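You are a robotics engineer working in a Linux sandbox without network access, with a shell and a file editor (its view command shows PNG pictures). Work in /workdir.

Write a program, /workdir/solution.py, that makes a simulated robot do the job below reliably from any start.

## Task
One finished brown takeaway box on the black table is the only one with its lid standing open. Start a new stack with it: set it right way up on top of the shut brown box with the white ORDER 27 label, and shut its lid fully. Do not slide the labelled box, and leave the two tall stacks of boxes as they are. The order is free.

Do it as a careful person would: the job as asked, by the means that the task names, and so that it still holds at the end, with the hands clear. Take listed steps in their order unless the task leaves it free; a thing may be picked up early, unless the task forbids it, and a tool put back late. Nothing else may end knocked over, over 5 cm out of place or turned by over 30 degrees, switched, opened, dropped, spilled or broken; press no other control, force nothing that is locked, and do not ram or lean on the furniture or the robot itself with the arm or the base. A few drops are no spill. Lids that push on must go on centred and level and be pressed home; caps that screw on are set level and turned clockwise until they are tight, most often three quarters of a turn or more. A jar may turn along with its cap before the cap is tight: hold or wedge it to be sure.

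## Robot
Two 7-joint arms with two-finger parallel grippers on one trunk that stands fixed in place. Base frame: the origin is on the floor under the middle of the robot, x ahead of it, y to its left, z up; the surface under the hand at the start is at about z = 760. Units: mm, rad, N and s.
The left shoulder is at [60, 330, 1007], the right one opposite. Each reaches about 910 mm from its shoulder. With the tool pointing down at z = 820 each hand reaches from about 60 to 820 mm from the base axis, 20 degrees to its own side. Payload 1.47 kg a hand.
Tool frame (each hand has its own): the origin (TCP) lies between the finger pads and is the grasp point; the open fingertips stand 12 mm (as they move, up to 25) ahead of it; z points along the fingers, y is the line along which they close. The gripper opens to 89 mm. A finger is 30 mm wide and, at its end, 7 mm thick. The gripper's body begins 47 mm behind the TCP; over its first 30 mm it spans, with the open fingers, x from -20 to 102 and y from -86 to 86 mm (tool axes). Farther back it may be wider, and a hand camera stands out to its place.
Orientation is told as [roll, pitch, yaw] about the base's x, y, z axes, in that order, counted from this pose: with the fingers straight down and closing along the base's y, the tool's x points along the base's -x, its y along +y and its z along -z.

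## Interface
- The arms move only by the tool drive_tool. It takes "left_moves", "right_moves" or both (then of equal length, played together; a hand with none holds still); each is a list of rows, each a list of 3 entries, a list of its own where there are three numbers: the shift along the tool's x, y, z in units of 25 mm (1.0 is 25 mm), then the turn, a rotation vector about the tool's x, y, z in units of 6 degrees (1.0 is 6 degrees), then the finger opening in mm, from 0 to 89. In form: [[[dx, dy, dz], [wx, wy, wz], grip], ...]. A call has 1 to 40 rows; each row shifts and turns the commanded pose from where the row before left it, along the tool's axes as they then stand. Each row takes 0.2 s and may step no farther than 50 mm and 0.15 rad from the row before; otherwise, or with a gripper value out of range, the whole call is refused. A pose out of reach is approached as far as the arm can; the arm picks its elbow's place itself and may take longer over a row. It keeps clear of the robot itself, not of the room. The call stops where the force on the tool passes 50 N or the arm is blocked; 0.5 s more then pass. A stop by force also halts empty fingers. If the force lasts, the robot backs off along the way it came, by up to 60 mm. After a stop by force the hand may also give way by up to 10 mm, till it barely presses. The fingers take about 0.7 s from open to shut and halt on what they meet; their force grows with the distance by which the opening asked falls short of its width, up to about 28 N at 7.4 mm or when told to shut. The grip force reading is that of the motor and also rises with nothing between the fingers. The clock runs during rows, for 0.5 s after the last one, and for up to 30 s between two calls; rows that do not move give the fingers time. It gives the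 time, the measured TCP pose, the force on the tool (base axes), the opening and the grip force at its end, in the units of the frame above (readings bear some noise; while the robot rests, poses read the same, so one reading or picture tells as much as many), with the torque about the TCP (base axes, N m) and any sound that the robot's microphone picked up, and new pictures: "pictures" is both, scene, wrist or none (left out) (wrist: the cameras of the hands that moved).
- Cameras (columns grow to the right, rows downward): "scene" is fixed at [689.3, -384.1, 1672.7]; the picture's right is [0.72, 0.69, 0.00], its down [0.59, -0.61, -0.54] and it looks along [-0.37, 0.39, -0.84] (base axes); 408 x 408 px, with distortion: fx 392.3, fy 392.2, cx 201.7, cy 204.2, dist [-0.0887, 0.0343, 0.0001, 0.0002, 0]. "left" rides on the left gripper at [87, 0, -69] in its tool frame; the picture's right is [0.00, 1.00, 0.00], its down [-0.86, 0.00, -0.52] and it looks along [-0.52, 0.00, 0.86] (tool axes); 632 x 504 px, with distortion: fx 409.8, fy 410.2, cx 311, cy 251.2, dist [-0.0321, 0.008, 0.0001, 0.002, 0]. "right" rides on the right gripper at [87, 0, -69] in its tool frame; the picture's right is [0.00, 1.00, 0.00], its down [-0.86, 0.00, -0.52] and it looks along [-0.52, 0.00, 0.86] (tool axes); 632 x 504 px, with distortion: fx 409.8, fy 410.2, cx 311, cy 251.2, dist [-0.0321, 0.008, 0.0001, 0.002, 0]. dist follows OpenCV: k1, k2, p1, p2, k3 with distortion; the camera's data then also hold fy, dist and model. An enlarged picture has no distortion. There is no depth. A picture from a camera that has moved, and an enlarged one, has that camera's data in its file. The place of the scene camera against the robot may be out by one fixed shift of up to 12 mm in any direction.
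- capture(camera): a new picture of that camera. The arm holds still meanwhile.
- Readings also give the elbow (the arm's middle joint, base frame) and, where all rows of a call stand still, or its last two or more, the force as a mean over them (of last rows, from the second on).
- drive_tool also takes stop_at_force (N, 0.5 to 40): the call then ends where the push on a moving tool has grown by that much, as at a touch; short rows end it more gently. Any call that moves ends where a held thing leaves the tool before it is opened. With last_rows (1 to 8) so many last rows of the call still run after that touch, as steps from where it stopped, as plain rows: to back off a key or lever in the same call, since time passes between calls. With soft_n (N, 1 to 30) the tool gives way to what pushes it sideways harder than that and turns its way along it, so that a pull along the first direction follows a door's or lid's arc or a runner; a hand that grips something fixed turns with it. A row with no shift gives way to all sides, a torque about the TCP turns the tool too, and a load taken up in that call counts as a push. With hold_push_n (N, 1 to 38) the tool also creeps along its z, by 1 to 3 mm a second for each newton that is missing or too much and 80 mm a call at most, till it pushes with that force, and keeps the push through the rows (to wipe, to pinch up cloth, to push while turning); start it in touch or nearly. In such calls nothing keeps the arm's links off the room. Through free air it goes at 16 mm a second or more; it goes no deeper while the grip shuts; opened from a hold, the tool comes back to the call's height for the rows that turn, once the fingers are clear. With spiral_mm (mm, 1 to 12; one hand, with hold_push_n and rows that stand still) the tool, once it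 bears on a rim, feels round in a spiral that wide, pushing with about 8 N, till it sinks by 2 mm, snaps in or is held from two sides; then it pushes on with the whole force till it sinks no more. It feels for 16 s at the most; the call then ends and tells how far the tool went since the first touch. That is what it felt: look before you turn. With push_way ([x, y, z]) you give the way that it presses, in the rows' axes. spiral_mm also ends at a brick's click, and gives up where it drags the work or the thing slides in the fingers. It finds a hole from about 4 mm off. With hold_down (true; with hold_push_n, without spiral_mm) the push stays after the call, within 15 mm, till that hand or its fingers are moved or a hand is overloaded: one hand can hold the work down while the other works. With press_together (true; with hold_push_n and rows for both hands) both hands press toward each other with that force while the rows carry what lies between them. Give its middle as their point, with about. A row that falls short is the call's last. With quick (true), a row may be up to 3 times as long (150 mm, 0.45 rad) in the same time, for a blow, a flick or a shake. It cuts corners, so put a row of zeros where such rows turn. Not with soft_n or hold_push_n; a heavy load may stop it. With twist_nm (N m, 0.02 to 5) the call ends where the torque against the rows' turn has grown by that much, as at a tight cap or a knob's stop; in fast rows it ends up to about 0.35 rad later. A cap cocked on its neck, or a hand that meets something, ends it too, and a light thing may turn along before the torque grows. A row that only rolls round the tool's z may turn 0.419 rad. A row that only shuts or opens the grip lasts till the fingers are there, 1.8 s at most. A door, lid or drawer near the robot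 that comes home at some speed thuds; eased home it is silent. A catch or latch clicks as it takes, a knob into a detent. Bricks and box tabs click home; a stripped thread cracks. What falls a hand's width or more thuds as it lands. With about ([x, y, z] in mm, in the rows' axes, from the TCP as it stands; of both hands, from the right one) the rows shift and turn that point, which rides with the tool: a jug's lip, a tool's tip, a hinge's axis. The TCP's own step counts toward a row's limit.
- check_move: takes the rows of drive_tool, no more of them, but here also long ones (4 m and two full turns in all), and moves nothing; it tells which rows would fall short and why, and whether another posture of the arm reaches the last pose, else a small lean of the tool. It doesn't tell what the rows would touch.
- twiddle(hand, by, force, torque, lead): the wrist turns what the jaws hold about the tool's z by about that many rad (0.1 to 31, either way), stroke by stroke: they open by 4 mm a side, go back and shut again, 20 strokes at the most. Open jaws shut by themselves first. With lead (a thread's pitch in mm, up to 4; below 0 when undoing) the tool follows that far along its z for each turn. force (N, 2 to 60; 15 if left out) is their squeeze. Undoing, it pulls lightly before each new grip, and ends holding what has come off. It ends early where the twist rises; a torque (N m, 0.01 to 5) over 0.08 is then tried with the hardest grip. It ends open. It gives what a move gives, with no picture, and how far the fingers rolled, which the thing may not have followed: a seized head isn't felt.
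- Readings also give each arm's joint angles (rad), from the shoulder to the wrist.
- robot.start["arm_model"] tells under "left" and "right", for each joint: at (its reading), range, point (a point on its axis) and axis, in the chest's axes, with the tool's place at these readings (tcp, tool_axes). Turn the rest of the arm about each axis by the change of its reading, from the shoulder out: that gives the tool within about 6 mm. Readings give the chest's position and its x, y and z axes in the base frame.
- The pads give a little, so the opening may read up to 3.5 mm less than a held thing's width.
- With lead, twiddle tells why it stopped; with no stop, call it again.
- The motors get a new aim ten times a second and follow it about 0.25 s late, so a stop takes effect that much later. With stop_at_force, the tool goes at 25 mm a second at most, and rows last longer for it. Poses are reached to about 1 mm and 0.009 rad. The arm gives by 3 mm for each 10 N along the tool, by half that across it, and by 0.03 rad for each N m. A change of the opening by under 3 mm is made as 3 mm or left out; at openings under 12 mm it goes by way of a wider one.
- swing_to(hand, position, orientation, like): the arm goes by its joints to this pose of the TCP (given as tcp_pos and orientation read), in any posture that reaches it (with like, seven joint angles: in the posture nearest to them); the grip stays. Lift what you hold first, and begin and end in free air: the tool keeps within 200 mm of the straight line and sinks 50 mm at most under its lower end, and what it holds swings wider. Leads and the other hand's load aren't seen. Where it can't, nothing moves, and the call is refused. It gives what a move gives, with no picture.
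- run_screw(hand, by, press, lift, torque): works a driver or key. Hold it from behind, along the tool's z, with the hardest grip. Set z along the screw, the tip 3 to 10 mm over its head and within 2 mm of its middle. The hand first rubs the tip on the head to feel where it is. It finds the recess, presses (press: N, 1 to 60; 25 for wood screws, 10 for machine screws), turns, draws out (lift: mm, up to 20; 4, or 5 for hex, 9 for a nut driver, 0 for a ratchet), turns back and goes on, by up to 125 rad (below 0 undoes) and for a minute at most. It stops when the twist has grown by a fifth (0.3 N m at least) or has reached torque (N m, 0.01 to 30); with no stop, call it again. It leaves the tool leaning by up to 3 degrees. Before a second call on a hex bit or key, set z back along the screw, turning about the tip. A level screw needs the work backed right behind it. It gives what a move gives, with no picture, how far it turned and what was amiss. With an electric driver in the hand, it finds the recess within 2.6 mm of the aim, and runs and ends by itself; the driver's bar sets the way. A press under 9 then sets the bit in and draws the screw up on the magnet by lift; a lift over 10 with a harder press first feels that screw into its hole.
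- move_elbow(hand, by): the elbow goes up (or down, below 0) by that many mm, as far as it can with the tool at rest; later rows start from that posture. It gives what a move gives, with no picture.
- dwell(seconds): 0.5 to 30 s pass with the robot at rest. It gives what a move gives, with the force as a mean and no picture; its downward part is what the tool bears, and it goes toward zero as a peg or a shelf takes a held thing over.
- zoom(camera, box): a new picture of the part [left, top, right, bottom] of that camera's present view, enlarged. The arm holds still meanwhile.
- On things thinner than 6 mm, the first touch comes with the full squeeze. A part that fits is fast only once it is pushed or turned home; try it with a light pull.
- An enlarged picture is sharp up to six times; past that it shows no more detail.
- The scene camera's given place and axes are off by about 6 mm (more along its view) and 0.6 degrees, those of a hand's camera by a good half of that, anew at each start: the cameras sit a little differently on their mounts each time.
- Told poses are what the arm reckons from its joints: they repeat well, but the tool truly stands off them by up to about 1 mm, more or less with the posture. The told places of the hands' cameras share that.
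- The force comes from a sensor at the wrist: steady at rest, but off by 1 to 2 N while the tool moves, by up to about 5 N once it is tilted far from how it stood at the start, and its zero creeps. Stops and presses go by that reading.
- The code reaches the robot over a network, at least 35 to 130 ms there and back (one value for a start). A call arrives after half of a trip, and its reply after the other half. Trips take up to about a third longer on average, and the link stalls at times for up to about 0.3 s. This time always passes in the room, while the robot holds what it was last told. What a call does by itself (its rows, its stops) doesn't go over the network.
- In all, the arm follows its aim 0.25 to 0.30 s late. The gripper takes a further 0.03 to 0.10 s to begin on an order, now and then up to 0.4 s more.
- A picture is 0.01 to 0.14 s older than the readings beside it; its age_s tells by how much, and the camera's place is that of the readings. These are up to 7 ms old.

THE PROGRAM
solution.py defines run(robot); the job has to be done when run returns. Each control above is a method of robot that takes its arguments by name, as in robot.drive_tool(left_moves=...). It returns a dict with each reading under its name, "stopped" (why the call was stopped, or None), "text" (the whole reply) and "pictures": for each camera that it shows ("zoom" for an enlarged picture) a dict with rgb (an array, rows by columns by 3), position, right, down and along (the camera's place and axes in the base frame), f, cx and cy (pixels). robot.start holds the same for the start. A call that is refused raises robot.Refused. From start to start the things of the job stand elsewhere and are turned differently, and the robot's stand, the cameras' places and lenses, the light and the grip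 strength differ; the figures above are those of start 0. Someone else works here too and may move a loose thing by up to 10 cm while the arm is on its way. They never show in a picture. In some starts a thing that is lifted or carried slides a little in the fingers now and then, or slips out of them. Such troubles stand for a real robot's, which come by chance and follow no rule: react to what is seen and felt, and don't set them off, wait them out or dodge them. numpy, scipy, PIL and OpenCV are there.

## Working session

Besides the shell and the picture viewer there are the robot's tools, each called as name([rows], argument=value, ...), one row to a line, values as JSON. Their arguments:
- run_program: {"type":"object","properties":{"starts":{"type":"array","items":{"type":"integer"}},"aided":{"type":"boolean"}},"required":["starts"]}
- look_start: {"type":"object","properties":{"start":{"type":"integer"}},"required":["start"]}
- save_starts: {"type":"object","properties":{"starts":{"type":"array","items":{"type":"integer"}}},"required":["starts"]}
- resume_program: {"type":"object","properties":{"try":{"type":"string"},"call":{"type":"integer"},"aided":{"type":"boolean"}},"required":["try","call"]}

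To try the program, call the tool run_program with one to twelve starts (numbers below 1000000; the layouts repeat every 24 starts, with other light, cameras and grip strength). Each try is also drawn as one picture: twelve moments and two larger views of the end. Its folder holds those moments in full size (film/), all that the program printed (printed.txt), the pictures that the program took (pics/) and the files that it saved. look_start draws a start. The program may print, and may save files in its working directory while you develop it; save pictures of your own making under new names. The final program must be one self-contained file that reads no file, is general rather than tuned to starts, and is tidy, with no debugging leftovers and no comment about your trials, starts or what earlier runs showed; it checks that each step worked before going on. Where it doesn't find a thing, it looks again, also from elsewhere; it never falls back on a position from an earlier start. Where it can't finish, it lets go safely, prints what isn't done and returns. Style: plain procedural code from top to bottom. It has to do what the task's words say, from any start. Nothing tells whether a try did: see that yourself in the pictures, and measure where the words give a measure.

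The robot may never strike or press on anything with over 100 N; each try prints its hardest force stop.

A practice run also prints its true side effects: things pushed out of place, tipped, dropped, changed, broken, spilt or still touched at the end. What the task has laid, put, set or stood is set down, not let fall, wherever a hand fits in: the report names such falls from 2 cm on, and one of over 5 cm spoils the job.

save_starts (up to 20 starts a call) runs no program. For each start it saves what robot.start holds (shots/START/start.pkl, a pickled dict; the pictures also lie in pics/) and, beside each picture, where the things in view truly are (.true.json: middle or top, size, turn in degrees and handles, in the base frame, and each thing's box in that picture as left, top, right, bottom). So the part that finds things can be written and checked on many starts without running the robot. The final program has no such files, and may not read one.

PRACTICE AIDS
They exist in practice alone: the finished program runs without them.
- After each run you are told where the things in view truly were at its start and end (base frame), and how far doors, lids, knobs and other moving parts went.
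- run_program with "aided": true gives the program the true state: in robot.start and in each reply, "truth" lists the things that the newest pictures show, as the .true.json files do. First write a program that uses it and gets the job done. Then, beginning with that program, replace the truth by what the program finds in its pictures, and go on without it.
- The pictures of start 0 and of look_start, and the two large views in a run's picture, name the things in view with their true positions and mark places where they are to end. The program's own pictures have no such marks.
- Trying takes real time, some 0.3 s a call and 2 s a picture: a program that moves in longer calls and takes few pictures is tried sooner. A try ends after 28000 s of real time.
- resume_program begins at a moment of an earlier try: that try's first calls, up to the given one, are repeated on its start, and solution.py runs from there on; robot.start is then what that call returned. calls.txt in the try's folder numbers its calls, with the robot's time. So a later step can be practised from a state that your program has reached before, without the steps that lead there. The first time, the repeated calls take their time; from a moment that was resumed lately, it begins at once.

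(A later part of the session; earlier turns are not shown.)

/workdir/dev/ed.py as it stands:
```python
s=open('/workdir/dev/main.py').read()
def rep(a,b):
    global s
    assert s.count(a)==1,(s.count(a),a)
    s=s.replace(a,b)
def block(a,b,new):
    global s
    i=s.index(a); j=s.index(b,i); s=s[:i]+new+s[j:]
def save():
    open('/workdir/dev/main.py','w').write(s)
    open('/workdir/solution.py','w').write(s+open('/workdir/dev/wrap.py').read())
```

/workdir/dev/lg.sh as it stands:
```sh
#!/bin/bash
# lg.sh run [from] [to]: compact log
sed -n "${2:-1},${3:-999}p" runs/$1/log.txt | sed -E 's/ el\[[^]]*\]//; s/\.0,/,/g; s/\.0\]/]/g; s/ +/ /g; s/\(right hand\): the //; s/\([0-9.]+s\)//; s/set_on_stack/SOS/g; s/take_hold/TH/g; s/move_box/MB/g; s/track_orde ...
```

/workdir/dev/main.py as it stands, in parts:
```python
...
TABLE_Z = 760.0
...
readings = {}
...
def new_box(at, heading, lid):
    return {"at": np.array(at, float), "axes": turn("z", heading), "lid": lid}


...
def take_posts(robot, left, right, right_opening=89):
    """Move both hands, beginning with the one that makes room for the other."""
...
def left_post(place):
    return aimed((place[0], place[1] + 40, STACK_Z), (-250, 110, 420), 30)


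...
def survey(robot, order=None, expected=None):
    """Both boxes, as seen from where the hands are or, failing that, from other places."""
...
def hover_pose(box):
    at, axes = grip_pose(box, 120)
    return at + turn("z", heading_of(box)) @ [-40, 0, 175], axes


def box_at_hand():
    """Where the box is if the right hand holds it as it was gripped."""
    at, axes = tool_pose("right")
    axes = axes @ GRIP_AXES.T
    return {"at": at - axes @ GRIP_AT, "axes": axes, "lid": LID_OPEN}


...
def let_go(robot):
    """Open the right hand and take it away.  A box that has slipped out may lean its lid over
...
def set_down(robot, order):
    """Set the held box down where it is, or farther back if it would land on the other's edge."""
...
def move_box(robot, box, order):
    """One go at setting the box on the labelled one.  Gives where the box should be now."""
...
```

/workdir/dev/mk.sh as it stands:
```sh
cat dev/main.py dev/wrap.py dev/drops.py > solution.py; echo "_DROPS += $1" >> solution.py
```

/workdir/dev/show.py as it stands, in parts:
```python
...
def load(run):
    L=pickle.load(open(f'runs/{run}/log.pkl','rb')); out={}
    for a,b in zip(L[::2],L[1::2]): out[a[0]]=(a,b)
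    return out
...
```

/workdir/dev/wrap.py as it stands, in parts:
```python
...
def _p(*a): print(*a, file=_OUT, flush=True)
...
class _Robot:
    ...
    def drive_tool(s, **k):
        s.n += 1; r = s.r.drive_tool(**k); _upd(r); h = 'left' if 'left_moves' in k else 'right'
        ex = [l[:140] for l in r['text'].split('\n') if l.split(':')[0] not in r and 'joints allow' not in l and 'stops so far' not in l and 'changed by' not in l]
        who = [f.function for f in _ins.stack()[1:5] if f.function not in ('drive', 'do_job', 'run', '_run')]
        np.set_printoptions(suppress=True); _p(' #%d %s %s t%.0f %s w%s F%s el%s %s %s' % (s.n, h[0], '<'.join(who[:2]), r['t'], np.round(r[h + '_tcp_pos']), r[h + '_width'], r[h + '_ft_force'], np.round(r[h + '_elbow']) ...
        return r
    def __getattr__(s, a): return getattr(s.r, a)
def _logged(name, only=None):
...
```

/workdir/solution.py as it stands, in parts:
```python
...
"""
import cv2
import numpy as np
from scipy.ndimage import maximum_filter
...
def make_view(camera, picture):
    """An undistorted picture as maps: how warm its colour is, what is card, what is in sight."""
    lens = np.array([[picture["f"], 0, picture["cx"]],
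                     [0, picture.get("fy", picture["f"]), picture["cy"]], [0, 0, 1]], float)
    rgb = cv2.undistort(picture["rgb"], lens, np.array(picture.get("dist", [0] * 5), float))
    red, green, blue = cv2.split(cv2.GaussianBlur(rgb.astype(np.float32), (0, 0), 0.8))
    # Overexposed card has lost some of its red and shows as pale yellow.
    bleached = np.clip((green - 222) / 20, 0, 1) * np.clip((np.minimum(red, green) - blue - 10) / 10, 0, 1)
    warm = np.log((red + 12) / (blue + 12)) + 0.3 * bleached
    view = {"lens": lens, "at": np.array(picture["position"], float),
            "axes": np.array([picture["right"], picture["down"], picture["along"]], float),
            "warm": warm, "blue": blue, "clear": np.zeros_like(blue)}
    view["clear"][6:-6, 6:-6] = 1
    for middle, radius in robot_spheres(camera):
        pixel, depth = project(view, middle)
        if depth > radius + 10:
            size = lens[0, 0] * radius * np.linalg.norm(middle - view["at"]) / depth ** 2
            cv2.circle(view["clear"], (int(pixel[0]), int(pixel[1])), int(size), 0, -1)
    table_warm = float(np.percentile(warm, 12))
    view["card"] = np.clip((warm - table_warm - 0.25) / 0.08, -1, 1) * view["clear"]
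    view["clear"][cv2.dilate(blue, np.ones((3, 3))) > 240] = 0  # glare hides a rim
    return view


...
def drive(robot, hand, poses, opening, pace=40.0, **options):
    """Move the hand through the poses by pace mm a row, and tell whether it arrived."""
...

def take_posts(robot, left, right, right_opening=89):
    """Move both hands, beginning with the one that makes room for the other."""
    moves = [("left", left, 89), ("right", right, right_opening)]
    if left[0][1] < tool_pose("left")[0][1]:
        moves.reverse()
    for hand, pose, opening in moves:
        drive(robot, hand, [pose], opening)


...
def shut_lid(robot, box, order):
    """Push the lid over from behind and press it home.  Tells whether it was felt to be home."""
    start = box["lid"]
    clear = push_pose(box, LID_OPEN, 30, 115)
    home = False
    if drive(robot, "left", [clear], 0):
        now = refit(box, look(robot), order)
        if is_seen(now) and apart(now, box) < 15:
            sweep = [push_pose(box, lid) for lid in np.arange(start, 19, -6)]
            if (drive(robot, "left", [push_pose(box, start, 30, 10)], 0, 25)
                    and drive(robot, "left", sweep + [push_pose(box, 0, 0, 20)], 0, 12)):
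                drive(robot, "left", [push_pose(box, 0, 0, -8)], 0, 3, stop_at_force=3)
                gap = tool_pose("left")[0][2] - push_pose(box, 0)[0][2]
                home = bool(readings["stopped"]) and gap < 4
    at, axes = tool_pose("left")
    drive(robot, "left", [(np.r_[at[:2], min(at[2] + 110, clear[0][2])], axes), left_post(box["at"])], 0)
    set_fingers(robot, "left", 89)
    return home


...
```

```bash
cd /workdir; python - <<'E'
import pickle,numpy as np,glob
np.set_printoptions(suppress=True,precision=2,linewidth=200)
for r in ['runs/021_start137','runs/022_start108','runs/016_start10']:
    L=pickle.load(open(f'{r}/log.pkl','rb')); print(r); last=None
    for n,c,p,rd,T in L:
        if c=='right':
            cur=np.array(rd['left_tcp_pos'])
            if last is None or np.linalg.norm(cur-last)>20:
                print(n,np.round(cur),np.array(rd['left_orientation']),np.array(rd['left_joint angles']),np.round(rd['left_elbow']),'| R',np.round(rd['right_tcp_pos']),np.array(rd['right_joint angles'][:3]),np.round(rd['right_elbow']))
            last=cur
E
grep -h 'out of reach' runs/0{16,17,21}_*/log.txt | wc -l
```

```text
runs/021_start137
2 [ 358.  160. 1216.] [0. 0. 0.] [ 1.13 -0.37 -0.42  1.64 -0.15  1.84 -2.45] [  53.  396. 1297.] | R [ 367. -138. 1187.] [ 1.08 -0.34 -0.39] [  53. -386. 1299.]
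6 [ 400.   63. 1171.] [-0.41  0.11  0.26] [ 1.11 -0.36 -0.5   1.88  0.18  1.34 -2.26] [  55.  396. 1297.] | R [ 461. -149. 1065.] [ 0.78 -0.29 -0.53] [  49. -378. 1301.]
26 [ 381.  184. 1171.] [-0.41  0.11  0.26] [ 1.01 -0.62 -0.56  2.01  0.05  1.47 -2.35] [  11.  459. 1271.] | R [460. 121. 895.] [ 1.21  0.31 -0.41] [ 128. -210. 1271.]
30 [ 360.  305. 1171.] [-0.41  0.11  0.27] [ 0.9  -0.8  -0.66  2.01 -0.06  1.65 -2.49] [ -28.  492. 1241.] | R [440. 242. 896.] [ 1.31  0.56 -0.4 ] [ 131. -145. 1230.]
34 [ 342.  427. 1172.] [-0.41  0.11  0.26] [ 0.87 -0.87 -0.82  1.86 -0.18  1.84 -2.69] [ -40.  508. 1223.] | R [421. 361. 896.] [ 1.32  0.89 -0.4 ] [ 144.  -86. 1155.]
48 [ 573.  524. 1157.] [0.  0.  1.3] [ 2.14 -0.54 -2.02  1.   -0.5   1.85 -1.94] [ 191.  449. 1246.] | R [ 344.   63. 1193.] [ 1.64 -0.47 -0.71] [ 101. -424. 1286.]
55 [ 369.  376. 1139.] [-0.31  0.12  0.49] [ 2.61  0.49 -3.06  2.03  0.36  1.71 -3.06] [ -17.  280. 1290.] | R [ 345.   63. 1193.] [ 1.64 -0.47 -0.71] [ 101. -424. 1286.]
runs/022_start108
2 [ 319.   36. 1225.] [0. 0. 0.] [ 0.68 -0.16  0.14  1.45  0.02  1.84 -2.31] [  59.  321. 1305.] | R [ 310. -240. 1156.] [ 1.16 -0.77 -0.43] [  12. -495. 1250.]
6 [ 455.  -87. 1171.] [-0.41  0.12  0.26] [ 0.61  0.14  0.09  1.41  0.32  1.33 -2.2 ] [ 133.  274. 1290.] | R [ 517. -299. 1065.] [ 1.07 -0.13 -1.19] [  94. -370. 1300.]
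26 [ 452.   23. 1172.] [-0.41  0.11  0.26] [ 0.49 -0.09  0.    1.66  0.38  1.38 -2.4 ] [  83.  317. 1304.] | R [504. -98. 897.] [ 1.16  0.32 -0.96] [ 148. -236. 1275.]
37 [ 452.  219. 1172.] [-0.41  0.11  0.26] [ 0.33 -0.27 -0.25  1.79  0.36  1.57 -2.77] [  37.  351. 1303.] | R [ 539. -159. 1096.] [ 1.07  0.2  -1.09] [ 140. -281. 1289.]
41 [ 457.   71. 1172.] [-0.41  0.12  0.26] [ 0.45 -0.14 -0.06  1.7   0.39  1.43 -2.49] [  72.  328. 1304.] | R [ 544. -192. 1073.] [ 0.83  0.3  -1.04] [ 170. -278. 1279.]
64 [ 454.  167. 1171.] [-0.41  0.11  0.26] [ 0.37 -0.25 -0.17  1.79  0.38  1.5  -2.67] [  43.  346. 1304.] | R [504.  44. 896.] [ 1.26  0.5  -0.85] [ 150. -179. 1247.]
75 [ 452.  191. 1171.] [-0.41  0.12  0.26] [ 0.35 -0.26 -0.21  1.79  0.37  1.54 -2.71] [  40.  349. 1303.] | R [ 543. -225. 1071.] [ 0.93  0.26 -1.11] [ 156. -280. 1284.]
79 [ 463.    9. 1172.] [-0.41  0.11  0.26] [ 0.49 -0.04  0.02  1.6   0.37  1.37 -2.39] [  96.  310. 1302.] | R [ 546. -227. 1065.] [ 0.92  0.27 -1.1 ] [ 159. -278. 1283.]
100 [ 454.  181. 1172.] [-0.41  0.11  0.26] [ 0.35 -0.25 -0.18  1.79  0.37  1.52 -2.69] [  41.  347. 1304.] | R [ 551. -244. 1098.] [ 0.83  0.31 -1.1 ] [ 171. -278. 1278.]
104 [ 465.    8. 1170.] [-0.41  0.12  0.26] [ 0.48 -0.02  0.02  1.58  0.38  1.38 -2.38] [ 100.  308. 1301.] | R [ 550. -231. 1065.] [ 0.86  0.3  -1.07] [ 168. -275. 1279.]
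129 [ 454.  217. 1171.] [-0.41  0.11  0.26] [ 0.3  -0.26 -0.23  1.79  0.36  1.57 -2.77] [  38.  349. 1303.] | R [ 549. -170. 1096.] [ 0.93  0.27 -1.01] [ 158. -273. 1282.]
133 [ 464.   82. 1171.] [-0.41  0.12  0.26] [ 0.41 -0.13 -0.05  1.69  0.39  1.44 -2.52] [  74.  327. 1304.] | R [ 557. -188. 1074.] [ 0.7   0.38 -0.94] [ 191. -274. 1268.]
156 [ 460.  176. 1172.] [-0.41  0.11  0.26] [ 0.34 -0.23 -0.17  1.77  0.38  1.52 -2.69] [  47.  344. 1304.] | R [511.  54. 896.] [ 1.24  0.54 -0.84] [ 156. -171. 1240.]
171 [ 483.   -4. 1171.] [-0.41  0.12  0.26] [ 0.48  0.05  0.03  1.5   0.37  1.38 -2.37] [ 119.  297. 1297.] | R [ 566. -242. 1065.] [ 0.78  0.38 -1.05] [ 186. -270. 1270.]
195 [ 464.  174. 1171.] [-0.41  0.12  0.26] [ 0.32 -0.21 -0.15  1.75  0.39  1.52 -2.7 ] [  52.  341. 1304.] | R [ 572. -256. 1096.] [ 0.69  0.41 -1.04] [ 198. -275. 1265.]
199 [ 480.    2. 1171.] [-0.41  0.11  0.26] [ 0.46  0.03  0.05  1.52  0.37  1.39 -2.38] [ 114.  300. 1298.] | R [ 559. -233. 1065.] [ 0.82  0.34 -1.06] [ 177. -272. 1275.]
219 [ 469.  120. 1171.] [-0.41  0.11  0.26] [ 0.35 -0.16 -0.07  1.71  0.39  1.47 -2.6 ] [  66.  332. 1305.] | R [519.  -1. 898.] [ 1.17  0.47 -0.85] [ 161. -194. 1252.]
226 [ 456.  240. 1172.] [-0.41  0.12  0.26] [ 0.25 -0.25 -0.23  1.77  0.37  1.6  -2.82] [  41.  347. 1304.] | R [509. 125. 898.] [ 1.27  0.6  -0.76] [ 152. -153. 1228.]
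235 [ 449.  292. 1171.] [-0.41  0.12  0.26] [ 0.21 -0.26 -0.31  1.77  0.35  1.66 -2.92] [  37.  351. 1303.] | R [ 528.   -9. 1097.] [ 1.19  0.24 -0.93] [ 136. -252. 1284.]
239 [ 459.  214. 1171.] [-0.41  0.11  0.26] [ 0.28 -0.24 -0.2   1.77  0.37  1.57 -2.77] [  44.  345. 1304.] | R [ 529.  -11. 1129.] [ 1.21  0.27 -0.97] [ 139. -246. 1282.]
259 [ 452.  288. 1172.] [-0.41  0.12  0.26] [ 0.22 -0.25 -0.31  1.76  0.35  1.66 -2.91] [  40.  351. 1303.] | R [502. 166. 896.] [ 1.22  0.69 -0.69] [ 167. -137. 1207.]
266 [ 442.  359. 1171.] [-0.41  0.11  0.26] [ 0.16 -0.23 -0.42  1.71  0.33  1.74 -3.07] [  44.  355. 1303.] | R [493. 238. 897.] [ 1.21  0.83 -0.65] [ 177. -112. 1173.]
280 [ 452.  339. 1172.] [-0.4   0.12  0.27] [ 0.18 -0.21 -0.39  1.71  0.33  1.71 -3.02] [  49.  353. 1304.] | R [ 532.  102. 1128.] [ 1.    0.56 -0.76] [ 191. -191. 1235.]
300 [ 443.  362. 1171.] [-0.41  0.12  0.26] [ 0.26 -0.23 -0.5   1.71  0.31  1.73 -3.06] [  44.  360. 1303.] | R [494. 240. 896.] [ 1.2   0.85 -0.65] [ 179. -110. 1169.]
314 [ 542.  462. 1158.] [-0.01 -0.01  1.85] [ 0.12  0.14 -0.44  1.33  0.06  1.68 -1.6 ] [ 151.  341. 1290.] | R [ 443.   -3. 1192.] [ 1.29 -0.23 -0.75] [  87. -368. 1301.]
321 [ 444.  362. 1172.] [-0.41  0.11  0.26] [ 0.2  -0.23 -0.46  1.71  0.31  1.73 -3.06] [  44.  357. 1303.] | R [ 442.   -3. 1192.] [ 1.29 -0.23 -0.75] [  87. -368. 1301.]
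runs/016_start10
2 [ 361.  152. 1225.] [-0.  0.  0.] [ 1.07 -0.33 -0.39  1.58 -0.13  1.86 -2.47] [  55.  382. 1300.] | R [ 365. -143. 1194.] [ 1.04 -0.34 -0.36] [  50. -385. 1299.]
6 [ 404.   62. 1171.] [-0.41  0.12  0.26] [ 1.05 -0.34 -0.46  1.87  0.2   1.34 -2.29] [  54.  387. 1299.] | R [ 464. -149. 1065.] [ 0.75 -0.28 -0.5 ] [  51. -373. 1301.]
33 [ 389.  286. 1172.] [-0.41  0.11  0.26] [ 0.89 -0.67 -0.67  1.96  0.01  1.6  -2.55] [  -9.  466. 1263.] | R [ 454.  -75. 1097.] [ 0.86 -0.24 -0.45] [  62. -363. 1303.]
37 [ 391.  120. 1172.] [-0.41  0.11  0.26] [ 0.99 -0.48 -0.47  1.95  0.15  1.4  -2.33] [  29.  421. 1289.] | R [ 451.  -90. 1065.] [ 0.84 -0.27 -0.46] [  56. -369. 1302.]
60 [ 389.  223. 1171.] [-0.41  0.12  0.26] [ 0.91 -0.61 -0.58  1.98  0.07  1.52 -2.46] [   1.  452. 1272.] | R [450. 130. 896.] [ 1.11  0.34 -0.35] [ 140. -208. 1267.]
71 [ 389.  261. 1171.] [-0.41  0.11  0.26] [ 0.89 -0.64 -0.63  1.97  0.04  1.57 -2.52] [  -5.  459. 1267.] | R [ 453. -129. 1077.] [ 0.74 -0.3  -0.44] [  45. -374. 1301.]
75 [ 393.   73. 1172.] [-0.41  0.11  0.26] [ 1.01 -0.39 -0.43  1.91  0.19  1.35 -2.29] [  43.  398. 1296.] | R [ 456. -142. 1065.] [ 0.74 -0.28 -0.47] [  49. -373. 1301.]
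95 [ 392.  192. 1171.] [-0.41  0.11  0.26] [ 0.91 -0.57 -0.53  1.98  0.1   1.48 -2.43] [   8.  441. 1278.] | R [452.  99. 896.] [ 1.05  0.28 -0.32] [ 139. -227. 1275.]
102 [ 389.  310. 1172.] [-0.41  0.11  0.26] [ 0.87 -0.67 -0.7   1.93 -0.    1.63 -2.6 ] [ -11.  466. 1262.] | R [446. 144. 896.] [ 1.07  0.36 -0.28] [ 145. -206. 1264.]
113 [ 384.  265. 1171.] [-0.41  0.11  0.26] [ 0.88 -0.66 -0.62  1.98  0.03  1.58 -2.52] [ -10.  461. 1265.] | R [ 443. -126. 1072.] [ 0.68 -0.32 -0.38] [  37. -374. 1301.]
117 [ 382.   68. 1172.] [-0.41  0.12  0.26] [ 1.   -0.41 -0.39  1.93  0.2   1.34 -2.26] [  38.  402. 1295.] | R [ 444. -143. 1066.] [ 0.67 -0.33 -0.4 ] [  34. -376. 1300.]
137 [ 386.  190. 1172.] [-0.41  0.11  0.26] [ 0.9  -0.58 -0.52  1.99  0.11  1.48 -2.42] [   5.  442. 1277.] | R [446.  98. 896.] [ 0.98  0.25 -0.24] [ 139. -235. 1278.]
144 [ 386.  310. 1171.] [-0.41  0.11  0.26] [ 0.84 -0.66 -0.69  1.94  0.01  1.64 -2.61] [ -14.  463. 1263.] | R [446. 169. 896.] [ 1.02  0.4  -0.2 ] [ 153. -197. 1257.]
155 [ 386.  270. 1171.] [-0.41  0.11  0.26] [ 0.85 -0.65 -0.62  1.97  0.04  1.58 -2.54] [ -10.  457. 1267.] | R [ 445. -120. 1066.] [ 0.56 -0.29 -0.27] [  37. -361. 1302.]
159 [ 383.   74. 1173.] [-0.41  0.12  0.26] [ 0.98 -0.41 -0.39  1.93  0.2   1.35 -2.28] [  36.  402. 1295.] | R [ 445. -140. 1065.] [ 0.55 -0.31 -0.29] [  33. -364. 1302.]
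179 [ 386.  193. 1171.] [-0.41  0.11  0.26] [ 0.88 -0.58 -0.51  2.    0.11  1.48 -2.44] [   2.  441. 1277.] | R [446. 102. 897.] [ 0.87  0.26 -0.12] [ 144. -239. 1277.]
186 [ 386.  315. 1171.] [-0.41  0.12  0.26] [ 0.83 -0.65 -0.69  1.93  0.02  1.65 -2.63] [ -14.  460. 1264.] | R [448. 224. 898.] [ 1.    0.52 -0.12] [ 169. -173. 1235.]
195 [ 387.  375. 1171.] [-0.41  0.12  0.26] [ 0.82 -0.65 -0.8   1.86 -0.03  1.72 -2.74] [ -14.  465. 1262.] | R [ 446.   89. 1097.] [ 0.78  0.03 -0.09] [ 108. -290. 1298.]
199 [ 386.  299. 1171.] [-0.41  0.11  0.26] [ 0.82 -0.66 -0.65  1.96  0.03  1.61 -2.6 ] [ -16.  459. 1264.] | R [ 447.   89. 1129.] [ 0.77  0.04 -0.09] [ 109. -289. 1298.]
219 [ 387.  368. 1172.] [-0.41  0.12  0.26] [ 0.82 -0.65 -0.79  1.86 -0.02  1.71 -2.73] [ -14.  465. 1262.] | R [447. 277. 895.] [ 1.    0.66 -0.08] [ 182. -145. 1206.]
223 [ 387.  438. 1172.] [-0.41  0.11  0.26] [ 0.91 -0.69 -0.95  1.75 -0.12  1.8  -2.81] [  -6.  483. 1253.] | R [448. 347. 898.] [ 1.05  0.9  -0.09] [ 195. -106. 1149.]
237 [ 556.  545. 1160.] [-0.01 -0.    1.56] [ 2.04 -0.49 -2.03  1.07 -0.45  1.81 -1.74] [ 174.  450. 1255.] | R [ 385.   74. 1193.] [ 0.78 -0.2  -0.1 ] [  59. -338. 1305.]
244 [ 388.  438. 1172.] [-0.41  0.11  0.26] [ 1.27 -1.04 -0.9   1.72 -0.43  1.92 -2.46] [  30.  568. 1183.] | R [ 385.   74. 1193.] [ 0.78 -0.2  -0.1 ] [  59. -338. 1305.]
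0
```

```bash
cd /workdir; grep -n 'let_go' runs/022_start137/log.txt | sed -n '20,32p' | cut -c1-150; cat > dev/e6.py <<'E'

ATTEMPTS = 4
def _j(tag):
    _p(tag, readings['right_joint angles'], readings['right_elbow'], readings['left_joint angles'], readings['left_elbow'], readings['t'])
def do_job(robot):
    order = new_box([510.5, 284.3, TABLE_Z], -16, 0.0)
    _j('start')
    box = box_at_hand()
    set_down(robot, order); left_at = box_at_hand(); let_go(robot); _j('let go')
    order, box = survey(robot, order, left_at)
    take_posts(robot, left_post(box["at"]), hover_pose(box), 60); _j('hover')
    for hand in ('right', 'left', 'right'):
        r = robot.move_elbow(hand=hand, by=200); readings.update(r); _j('elbow'); _p([l for l in r['text'].split('\n') if l.split(':')[0] not in r], r['stopped'], r[hand + '_tcp_pos'])
    move_box(robot, box, order); _j('end')
E
cat dev/main.py dev/wrap.py dev/e6.py > solution.py
```

```text
214: #226 r let_go<move_box t225 [ 399.  101. 1099.] w60.0 F[0.0, 0.1, -0.3] el[ 313. -407. 1143.]  
298: #315 r set_fingers<let_go t287 [410. 235. 865.] w54.3 F[0.2, 0.4, -0.3] el[ 354. -301. 1044.]  
299: #316 r let_go<move_box t288 [410. 235. 865.] w54.3 F[0.2, 0.4, -0.3] el[ 354. -301. 1044.]  
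300: #317 r let_go<move_box t292 [399. 100. 896.] w54.3 F[0.2, 0.2, 0.0] el[ 334. -436. 1058.]  
301: #318 r let_go<move_box t294 [ 400.  100. 1098.] w59.7 F[0.1, 0.1, -0.1] el[ 319. -406. 1133.]  
385: #407 r set_fingers<let_go t357 [414. 234. 863.] w55.2 F[0.3, -0.2, 0.2] el[ 353. -302. 1049.]  
386: #408 r let_go<move_box t358 [413. 235. 864.] w55.2 F[-0.1, -0.4, -0.1] el[ 353. -301. 1050.]  
387: #409 r let_go<move_box t361 [403. 100. 897.] w55.2 F[-0.1, -0.2, -0.6] el[ 332. -435. 1065.]  
388: #410 r let_go<move_box t363 [ 403.   99. 1098.] w60.3 F[0.1, 0.0, -0.4] el[ 316. -407. 1138.]  
472: #499 r set_fingers<let_go t425 [415. 234. 865.] w54.3 F[-0.2, -0.5, 0.1] el[ 354. -302. 1045.]  
473: #500 r let_go<move_box t426 [417. 233. 865.] w54.3 F[0.0, -0.6, -0.3] el[ 354. -301. 1046.]  
474: #501 r let_go<move_box t430 [405.  99. 897.] w54.3 F[-0.3, -0.7, -0.6] el[ 333. -434. 1061.]  
475: #502 r let_go<move_box t432 [ 407.   98. 1098.] w59.7 F[0.1, -0.4, -0.4] el[ 318. -405. 1135.]  
```

resume_program(try="022_start137", call=169, aided=true)

```text
start 137: the program ran to its end; ended at 243 s after 46 calls; force stops 0; side effects: none; picture: runs/023_start137/film.png
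truly, at the start (base frame, mm): takeaway box middle [570.0, -80.0, 789.0], turned 90.0 degrees; order box middle [504.0, 286.0, 789.0], turned 164.0 degrees; box lid middle [570.0, 100.0, 874.0], turned to 98.0 degrees (shut 0.0, open 98.0)
truly, at the end (base frame, mm): takeaway box middle [505.0, 280.0, 853.0], turned 73.0 degrees; order box middle [505.0, 286.0, 789.0], turned 164.0 degrees; box lid middle [558.0, 452.0, 939.0], turned to 98.0 degrees (shut 0.0, open 98.0); box lid middle [508.0, 285.0, 808.0], turned to -0.0 degrees (shut 0.0, open 98.0)
truly, parts that move: box lid turns from 0 (shut) to 98 (open) degrees: 98 at the start, 85.5 to 98 on the way, 85.5 at the end; box lid turns from 0 (shut) to 98 (open) degrees: 98 at the start, 98 to 98 on the way, 98 at the end; box lid turns from 0 (shut) to 98 (open) degrees: -0 at the start, -0 to -0 on the way, -0 at the end; tray right corner tab turns from 90 (shut) to 0 (open) degrees: -0.1 at the start, -0.1 to -0.1 on the way, -0.1 at the end; tray right corner tab turns from 90 (shut) to 0 (open) degrees: -0 at the start, -0 to -0 on the way, -0 at the end; tray right corner tab turns from 90 (shut) to 0 (open) degrees: -0 at the start, -0 to -0 on the way, -0 at the end; tray right corner tab turns from 90 (shut) to 0 (open) degrees: -0 at the start, -0 to -0 on the way, -0 at the end; tray right corner tab turns from 90 (shut) to 0 (open) degrees: 0.3 at the start, 0.3 to 0.3 on the way, 0.3 at the end
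Done: the box stands on the labelled box with its lid shut.
```

```bash
cd /workdir; bash dev/lg.sh 023_start137 | cut -c1-260; grep -E "^(start|let go|hover|elbow|end|\[)" runs/023_start137/log.txt
```

```text
start [3.06, -1.349, -1.587, 1.712, -1.429, 1, 0.155] [349.1, -301.1, 1071.1] [0.883, -0.878, -0.82, 1.861, -0.192, 1.848, -2.679] [-38.8, 511.2, 1222] 182.6
 #1 r lower<set_down t186 [410. 236. 865.] w2.1 F[0.2, 0.6, -0.1] 13 TOUCH
 #2 r lower<set_down t187 [410. 235. 865.] w2.1 F[0.1, 0, 0.6] 3 TOUCH
 #3 r set_fingers<let_go t188 [410. 235. 864.] w54.9 F[-0.1, -0.3, 0] 
 #4 r let_go t189 [410. 235. 864.] w54.9 F[-0.1, -0.2, 0] 
 #5 r let_go t193 [399. 100. 897.] w54.9 F[0, -0.2, -0.5] 
 #6 r let_go t195 [ 399. 100. 1098.] w60.0 F[0.2, -0.1, 0] 
let go [2.658, -1.169, -1.126, 1.864, -1.072, 1.306, 0.052] [313, -409, 1141.9] [0.883, -0.878, -0.82, 1.861, -0.192, 1.848, -2.679] [-38.8, 511.2, 1222] 195.0
SEARCH<survey: [511. 174.8 853. ] h85.3 t0.0 l98.0 n197 s0.98  || T [512, 176, 853] 85.0 tilt 0 lid 98.0 ord [504. 286.]
 ord True [512.6 282.6 789. ] h-16.0 t0.0 l0.0 n123 s1.00
 #9 r take_posts t197 [ 400. 116. 1129.] w60.0 F[0.9, 0.1, -0.8] 
 #10 l take_posts t198 [ 344. 319. 1171.] w88.8 F[0.8, 0.2, 0.3] 
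hover [2.744, -1.093, -1.131, 1.728, -1.019, 1.353, 0.035] [309, -383, 1161] [0.883, -0.848, -0.648, 2.016, -0.077, 1.695, -2.498] [-36.9, 499.1, 1231.9] 198.2
elbow [2.293, -0.243, -1.346, 1.798, 0.059, 0.956, -0.614] [136.9, -339.9, 1294.1] [0.883, -0.85, -0.649, 2.018, -0.077, 1.693, -2.499] [-38, 498.9, 1231.9] 200.0
[] None [400.8, 116.4, 1128.7]
elbow [2.292, -0.244, -1.34, 1.799, 0.056, 0.956, -0.611] [138.1, -340.9, 1294.1] [0.176, -0.593, -0.316, 2.011, 0.253, 1.735, -2.909] [-58.2, 368, 1278] 201.5
[] None [344.2, 318.9, 1171]
elbow [2.164, -0.152, -1.269, 1.798, 0.188, 0.967, -0.702] [118, -325.9, 1299] [0.18, -0.592, -0.318, 2.009, 0.253, 1.735, -2.909] [-57.1, 368, 1277.9] 202.6
[] None [399.8, 116.7, 1128.8]
 #11 r take_posts<MB t204 [ 400. 117. 1129.] w60.0 F[0, 0.6, -0.5] 
 #12 l take_posts<MB t204 [ 344. 319. 1171.] w88.8 F[0.2, 0.2, 0.1] 
refit<TH: [510.9 175.2 853. ] h85.5 t0.0 l98.0 n215 s1.00  || T [512, 176, 853] 85.0 tilt 0 lid 98.0 ord [504. 286.]
 #15 r TH<MB t207 [404. 156. 954.] w60.0 F[0.3, -0.3, -0.5] 
refit<TH: [512.1 175.9 853. ] h85.4 t0.0 l98.0 n101 s1.00  || T [512, 176, 853] 85.0 tilt 0 lid 98.0 ord [504. 286.]
 #18 r TH<MB t209 [407. 197. 910.] w60.0 F[0.2, -0.1, -0.2] 
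refit<TH: [512.6 175.8 853. ] h85.4 t0.0 l98.0 n87 s1.00  || T [512, 176, 853] 85.0 tilt 0 lid 98.0 ord [504. 286.]
 #21 r TH<MB t212 [411. 235. 863.] w60.0 F[0, -0.2, 0.7] 
refit<TH: [511.2 176.4 853. ] h85.2 t0.0 l98.0 n71 s1.00  || T [512, 176, 853] 85.0 tilt 0 lid 98.0 ord [504. 286.]
 #24 r set_fingers<TH t215 [411. 235. 863.] w2.1 F[-0.2, 0.1, 0.2] 
fit<SOS: [512.4 175. 852.1] h85.6 t0.0 l98.5 n70 s0.99  || T [513, 176, 853] 86.0 tilt 0 lid 98.0 ord [504. 286.]
 #27 r carry<SOS t216 [410. 235. 888.] w2.1 F[-0.4, 0.1, -1] 
 #28 r carry<SOS t217 [410. 236. 896.] w2.1 F[-0.3, 0, -0.6] 
fit<SOS: [512.1 175.8 885.2] h85.5 t0.6 l98.0 n59 s1.00  || T [513, 176, 886] 86.0 tilt 0 lid 98.0 ord [504. 286.]
 ord True [512.9 283.8 789. ] h-15.8 t0.0 l0.0 n65 s1.00
 #31 l SOS<MB t219 [ 341. 427. 1172.] w88.8 F[0.8, -0.2, 0.2] 
 #32 r carry<SOS t225 [419. 361. 896.] w2.1 F[0.2, 0.1, -0.7] 
fit<SOS: [507.4 283.2 885.7] h74.2 t0.2 l98.0 n81 s1.00  || T [508, 283, 885] 74.0 tilt 1 lid 98.0 ord [504. 286.]
 ord True [511. 280.7 789. ] h-17.1 t0.0 l0.0 n51 s0.93
 #35 r carry<SOS t226 [419. 361. 895.] w2.1 F[0.5, -0.3, -1] 
 #36 r lower<SOS t229 [419. 361. 863.] w2.1 F[0.5, 0.6, 0.4] 13 TOUCH
 #37 r lower<SOS t230 [419. 360. 863.] w2.1 F[0.7, 0.6, 0.6] 3 TOUCH
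 #38 r set_fingers<let_go t232 [419. 360. 863.] w54.3 F[-0.1, 0, -0.1] 
 #39 r let_go<MB t233 [420. 360. 864.] w54.3 F[0, 0.2, 0.1] 
 #40 r let_go<MB t236 [380. 231. 896.] w54.3 F[0.1, 0.1, 0] 
 #41 r let_go<MB t238 [ 380. 230. 1097.] w59.7 F[0.2, 0, -0.1] 
 #42 l MB t239 [ 341. 424. 1172.] w88.8 F[0.7, -0.3, -0.2] 
 #43 r MB t243 [ 345. 62. 1193.] w88.5 F[-0.1, -0.1, -0.3] 
end [2.178, -0.836, -0.956, 1.983, -0.396, 1.004, -1.796] [207.9, -466.8, 1226] [0.456, -0.607, -0.696, 1.874, 0.049, 1.815, -2.981] [-46.1, 419, 1270.9] 242.7
start [3.06, -1.349, -1.587, 1.712, -1.429, 1.0, 0.155] [349.1, -301.1, 1071.1] [0.883, -0.878, -0.82, 1.861, -0.192, 1.848, -2.679] [-38.8, 511.2, 1222.0] 182.6
let go [2.658, -1.169, -1.126, 1.864, -1.072, 1.306, 0.052] [313.0, -409.0, 1141.9] [0.883, -0.878, -0.82, 1.861, -0.192, 1.848, -2.679] [-38.8, 511.2, 1222.0] 195.0
hover [2.744, -1.093, -1.131, 1.728, -1.019, 1.353, 0.035] [309.0, -383.0, 1161.0] [0.883, -0.848, -0.648, 2.016, -0.077, 1.695, -2.498] [-36.9, 499.1, 1231.9] 198.2
elbow [2.293, -0.243, -1.346, 1.798, 0.059, 0.956, -0.614] [136.9, -339.9, 1294.1] [0.883, -0.85, -0.649, 2.018, -0.077, 1.693, -2.499] [-38.0, 498.9, 1231.9] 200.0
[] None [400.8, 116.4, 1128.7]
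elbow [2.292, -0.244, -1.34, 1.799, 0.056, 0.956, -0.611] [138.1, -340.9, 1294.1] [0.176, -0.593, -0.316, 2.011, 0.253, 1.735, -2.909] [-58.2, 368.0, 1278.0] 201.5
[] None [344.2, 318.9, 1171.0]
elbow [2.164, -0.152, -1.269, 1.798, 0.188, 0.967, -0.702] [118.0, -325.9, 1299.0] [0.18, -0.592, -0.318, 2.009, 0.253, 1.735, -2.909] [-57.1, 368.0, 1277.9] 202.6
[] None [399.8, 116.7, 1128.8]
end [2.178, -0.836, -0.956, 1.983, -0.396, 1.004, -1.796] [207.9, -466.8, 1226.0] [0.456, -0.607, -0.696, 1.874, 0.049, 1.815, -2.981] [-46.1, 419.0, 1270.9] 242.7
```

```bash
cd /workdir; python - <<'E'
import sys; sys.path.insert(0,'dev')
from ed import *
rep('''def take_posts(''','''def raise_elbow(robot, hand):
    """A sunken elbow would bring the shoulder's joint to its end as the hand goes across."""
    with suppress(robot.Refused):
        readings.update(robot.move_elbow(hand=hand, by=200))


def take_posts(''')
rep('''import cv2
''','''from contextlib import suppress

import cv2
''')
rep('''    take_posts(robot, left_post(box["at"]), hover_pose(box), 60)
''','''    take_posts(robot, left_post(box["at"]), hover_pose(box), 60)
    raise_elbow(robot, "right")
''')
rep('''    home = False
    if drive(''','''    home = False
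    raise_elbow(robot, "left")
    if drive(''')
rep('''    bleached = np.clip((green - 222) / 20, 0, 1) * np.clip((np.minimum(red, green) - blue - 10) / 10, 0, 1)
''','''    yellow = np.minimum(red, green) - blue
    bleached = np.clip((green - 222) / 20, 0, 1) * np.clip((yellow - 10) / 10, 0, 1)
''')
save()
E
python - <<'E'
s=open('/workdir/dev/wrap.py').read()
s=s.replace("""(r['stopped'] or '')[15:75], ex or ''))""","""(r['stopped'] or '')[15:75], ex or '') + ' J%s' % np.round(r[h + '_joint angles'], 1)[[0, 1, 2, 4, 6]])""")
s=s.replace("""and 'joints allow' not in l""","""and 'joints allow a' not in l""")
s=s.replace("""ex = [l[:140] for l in r['text'].split('\\n') if l.split(':')[0] not in r""","""ex = [l[:140] for l in r['text'].split('\\n') if ('out of reach' in l or l.split(':')[0] not in r)""")
s=s.replace("""    def __getattr__""","""    def move_elbow(s, **k):
        s.n += 1; h = k['hand']
        try: r = s.r.move_elbow(**k)
        except s.Refused as e: _p('REFUSED', e); raise
        _p(' #%d %s elbow %s J%s %s' % (s.n, h[0], np.round(r[h + '_elbow']), np.round(r[h + '_joint angles'], 1), r['stopped'] or '')); return r
    def __getattr__""")
open('/workdir/dev/wrap.py','w').write(s)
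E
sh dev/mk.sh "[(275,15,12),(245,-10,-10),(210,10,8),(150,0,-8),(50,0,5)]"; python -c "import ast;ast.parse(open('solution.py').read())"
```

```text
(no output)
```

run_program(starts=[137,146,0,132], aided=true)

```text
start 137: the program ran to its end; ended at 290 s after 243 calls; force stops 0; side effects: none; picture: runs/024_start137/film.png
truly, at the start (base frame, mm): takeaway box middle [570.0, -80.0, 789.0], turned 90.0 degrees; order box middle [504.0, 286.0, 789.0], turned 164.0 degrees; box lid middle [570.0, 100.0, 874.0], turned to 98.0 degrees (shut 0.0, open 98.0)
truly, at the end (base frame, mm): takeaway box middle [506.0, 280.0, 853.0], turned 73.0 degrees; box lid middle [505.0, 276.0, 872.0], turned to -0.0 degrees (shut 0.0, open 98.0); box lid middle [509.0, 285.0, 808.0], turned to -0.0 degrees (shut 0.0, open 98.0)
truly, parts that move: box lid turns from 0 (shut) to 98 (open) degrees: 98 at the start, 87.9 to 98 on the way, 87.9 at the end; box lid turns from 0 (shut) to 98 (open) degrees: 98 at the start, 98 to 98 on the way, 98 at the end; box lid turns from 0 (shut) to 98 (open) degrees: -0 at the start, -0 to -0 on the way, -0 at the end; tray right corner tab turns from 90 (shut) to 0 (open) degrees: -0.1 at the start, -0.1 to -0.1 on the way, -0.1 at the end; tray right corner tab turns from 90 (shut) to 0 (open) degrees: -0 at the start, -0 to -0 on the way, -0 at the end; tray right corner tab turns from 90 (shut) to 0 (open) degrees: -0 at the start, -0 to -0 on the way, -0 at the end; tray right corner tab turns from 90 (shut) to 0 (open) degrees: 0.3 at the start, 0.3 to 0.3 on the way, 0.3 at the end; tray right corner tab turns from 90 (shut) to 0 (open) degrees: -0 at the start, -0 to -0 on the way, -0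 at the end
Done: the box stands on the labelled box with its lid shut.

start 146: the program ran to its end; ended at 288 s after 247 calls; force stops 0; side effects: none; picture: runs/024_start146/film.png
truly, at the start (base frame, mm): takeaway box middle [520.0, -81.0, 789.0], turned 90.0 degrees; box lid middle [520.0, 100.0, 874.0], turned to 98.0 degrees (shut 0.0, open 98.0)
truly, at the end (base frame, mm): takeaway box middle [523.0, 255.0, 853.0], turned 85.0 degrees; box lid middle [522.0, 251.0, 872.0], turned to -0.0 degrees (shut 0.0, open 98.0); box lid middle [526.0, 259.0, 808.0], turned to -0.0 degrees (shut 0.0, open 98.0)
truly, parts that move: box lid turns from 0 (shut) to 98 (open) degrees: 98 at the start, 98 to 98 on the way, 98 at the end; box lid turns from 0 (shut) to 98 (open) degrees: 98 at the start, 98 to 98 on the way, 98 at the end; box lid turns from 0 (shut) to 98 (open) degrees: -0 at the start, -0 to -0 on the way, -0 at the end; tray right corner tab turns from 90 (shut) to 0 (open) degrees: -0.1 at the start, -0.1 to -0.1 on the way, -0.1 at the end; tray right corner tab turns from 90 (shut) to 0 (open) degrees: -0 at the start, -0 to -0 on the way, -0 at the end; tray right corner tab turns from 90 (shut) to 0 (open) degrees: -0 at the start, -0 to -0 on the way, -0 at the end; tray right corner tab turns from 90 (shut) to 0 (open) degrees: -0 at the start, -0 to -0 on the way, -0 at the end; tray right corner tab turns from 90 (shut) to 0 (open) degrees: 0.3 at the start, 0.3 to 0.3 on the way, 0.3 at the end
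Done: the box stands on the labelled box with its lid shut.

start 0: the program ran to its end; ended at 294 s after 240 calls; force stops 0; side effects: none; picture: runs/024_start0/film.png
truly, at the start (base frame, mm): takeaway box middle [470.0, -131.0, 789.0], turned 90.0 degrees; box lid middle [470.0, 50.0, 874.0], turned to 98.0 degrees (shut 0.0, open 98.0)
truly, at the end (base frame, mm): takeaway box middle [452.0, 237.0, 853.0], turned 89.0 degrees; box lid middle [452.0, 233.0, 872.0], turned to -0.0 degrees (shut 0.0, open 98.0); box lid middle [451.0, 238.0, 808.0], turned to -0.0 degrees (shut 0.0, open 98.0)
truly, parts that move: box lid turns from 0 (shut) to 98 (open) degrees: 98 at the start, 98 to 98 on the way, 98 at the end; tray right corner tab turns from 90 (shut) to 0 (open) degrees: -0.1 at the start, -0.1 to -0.1 on the way, -0.1 at the end; tray right corner tab turns from 90 (shut) to 0 (open) degrees: -0 at the start, -0 to -0 on the way, -0 at the end; tray right corner tab turns from 90 (shut) to 0 (open) degrees: -0 at the start, -0 to -0 on the way, -0 at the end; tray right corner tab turns from 90 (shut) to 0 (open) degrees: -0 at the start, -0 to -0 on the way, -0 at the end; tray right corner tab turns from 90 (shut) to 0 (open) degrees: 0.3 at the start, 0.3 to 0.3 on the way, 0.3 at the end; tray right corner tab turns from 90 (shut) to 0 (open) degrees: -0 at the start, -0 to -0 on the way, -0 at the end; tray right corner tab turns from 90 (shut) to 0 (open) degrees: 0.3 at the start, 0.3 to 0.3 on the way, 0.3 at the end
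Done: the box stands on the labelled box with its lid shut.

start 132: the program ran to its end; ended at 377 s after 300 calls; force stops 0; side effects: none; picture: runs/024_start132/film.png
truly, at the start (base frame, mm): takeaway box middle [620.0, -231.0, 789.0], turned 90.0 degrees; order box middle [610.0, 209.0, 789.0], turned -75.0 degrees; box lid middle [620.0, -50.0, 874.0], turned to 98.0 degrees (shut 0.0, open 98.0); box lid middle [609.0, 213.0, 808.0], turned to -0.0 degrees (shut 0.0, open 98.0)
truly, at the end (base frame, mm): takeaway box middle [609.0, 219.0, 853.0], turned 105.0 degrees; order box middle [611.0, 212.0, 789.0], turned -75.0 degrees; box lid middle [610.0, 215.0, 872.0], turned to -0.0 degrees (shut 0.0, open 98.0); box lid middle [554.0, 700.0, 1065.0], turned to -0.0 degrees (shut 0.0, open 98.0); box lid middle [561.0, 715.0, 1130.0], turned to -0.0 degrees (shut 0.0, open 98.0); takeaway box middle [557.0, 715.0, 1111.0], turned 180.0 degrees; takeaway box middle [551.0, 700.0, 1046.0], turned 180.0 degrees; box lid middle [571.0, 697.0, 1001.0], turned to -0.0 degrees (shut 0.0, open 98.0); takeaway box middle [567.0, 697.0, 982.0], turned 176.0 degrees; box lid middle [610.0, 216.0, 808.0], turned to -0.0 degrees (shut 0.0, open 98.0); box lid middle [570.0, 706.0, 936.0], turned to -0.0 degrees (shut 0.0, open 98.0)
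truly, parts that move: box lid turns from 0 (shut) to 98 (open) degrees: 98 at the start, 98 to 98 on the way, 98 at the end; box lid turns from 0 (shut) to 98 (open) degrees: -0 at the start, -0 to -0 on the way, -0 at the end; box lid turns from 0 (shut) to 98 (open) degrees: 98 at the start, 98 to 98 on the way, 98 at the end; tray right corner tab turns from 90 (shut) to 0 (open) degrees: -0.1 at the start, -0.1 to -0.1 on the way, -0.1 at the end; tray right corner tab turns from 90 (shut) to 0 (open) degrees: -0 at the start, -0 to -0 on the way, -0 at the end; tray right corner tab turns from 90 (shut) to 0 (open) degrees: -0 at the start, -0 to -0 on the way, -0 at the end; tray right corner tab turns from 90 (shut) to 0 (open) degrees: -0 at the start, -0 to -0 on the way, -0 at the end; tray right corner tab turns from 90 (shut) to 0 (open) degrees: 0.3 at the start, 0.3 to 0.3 on the way, 0.3 at the end
Done: the box stands on the labelled box with its lid shut.
```

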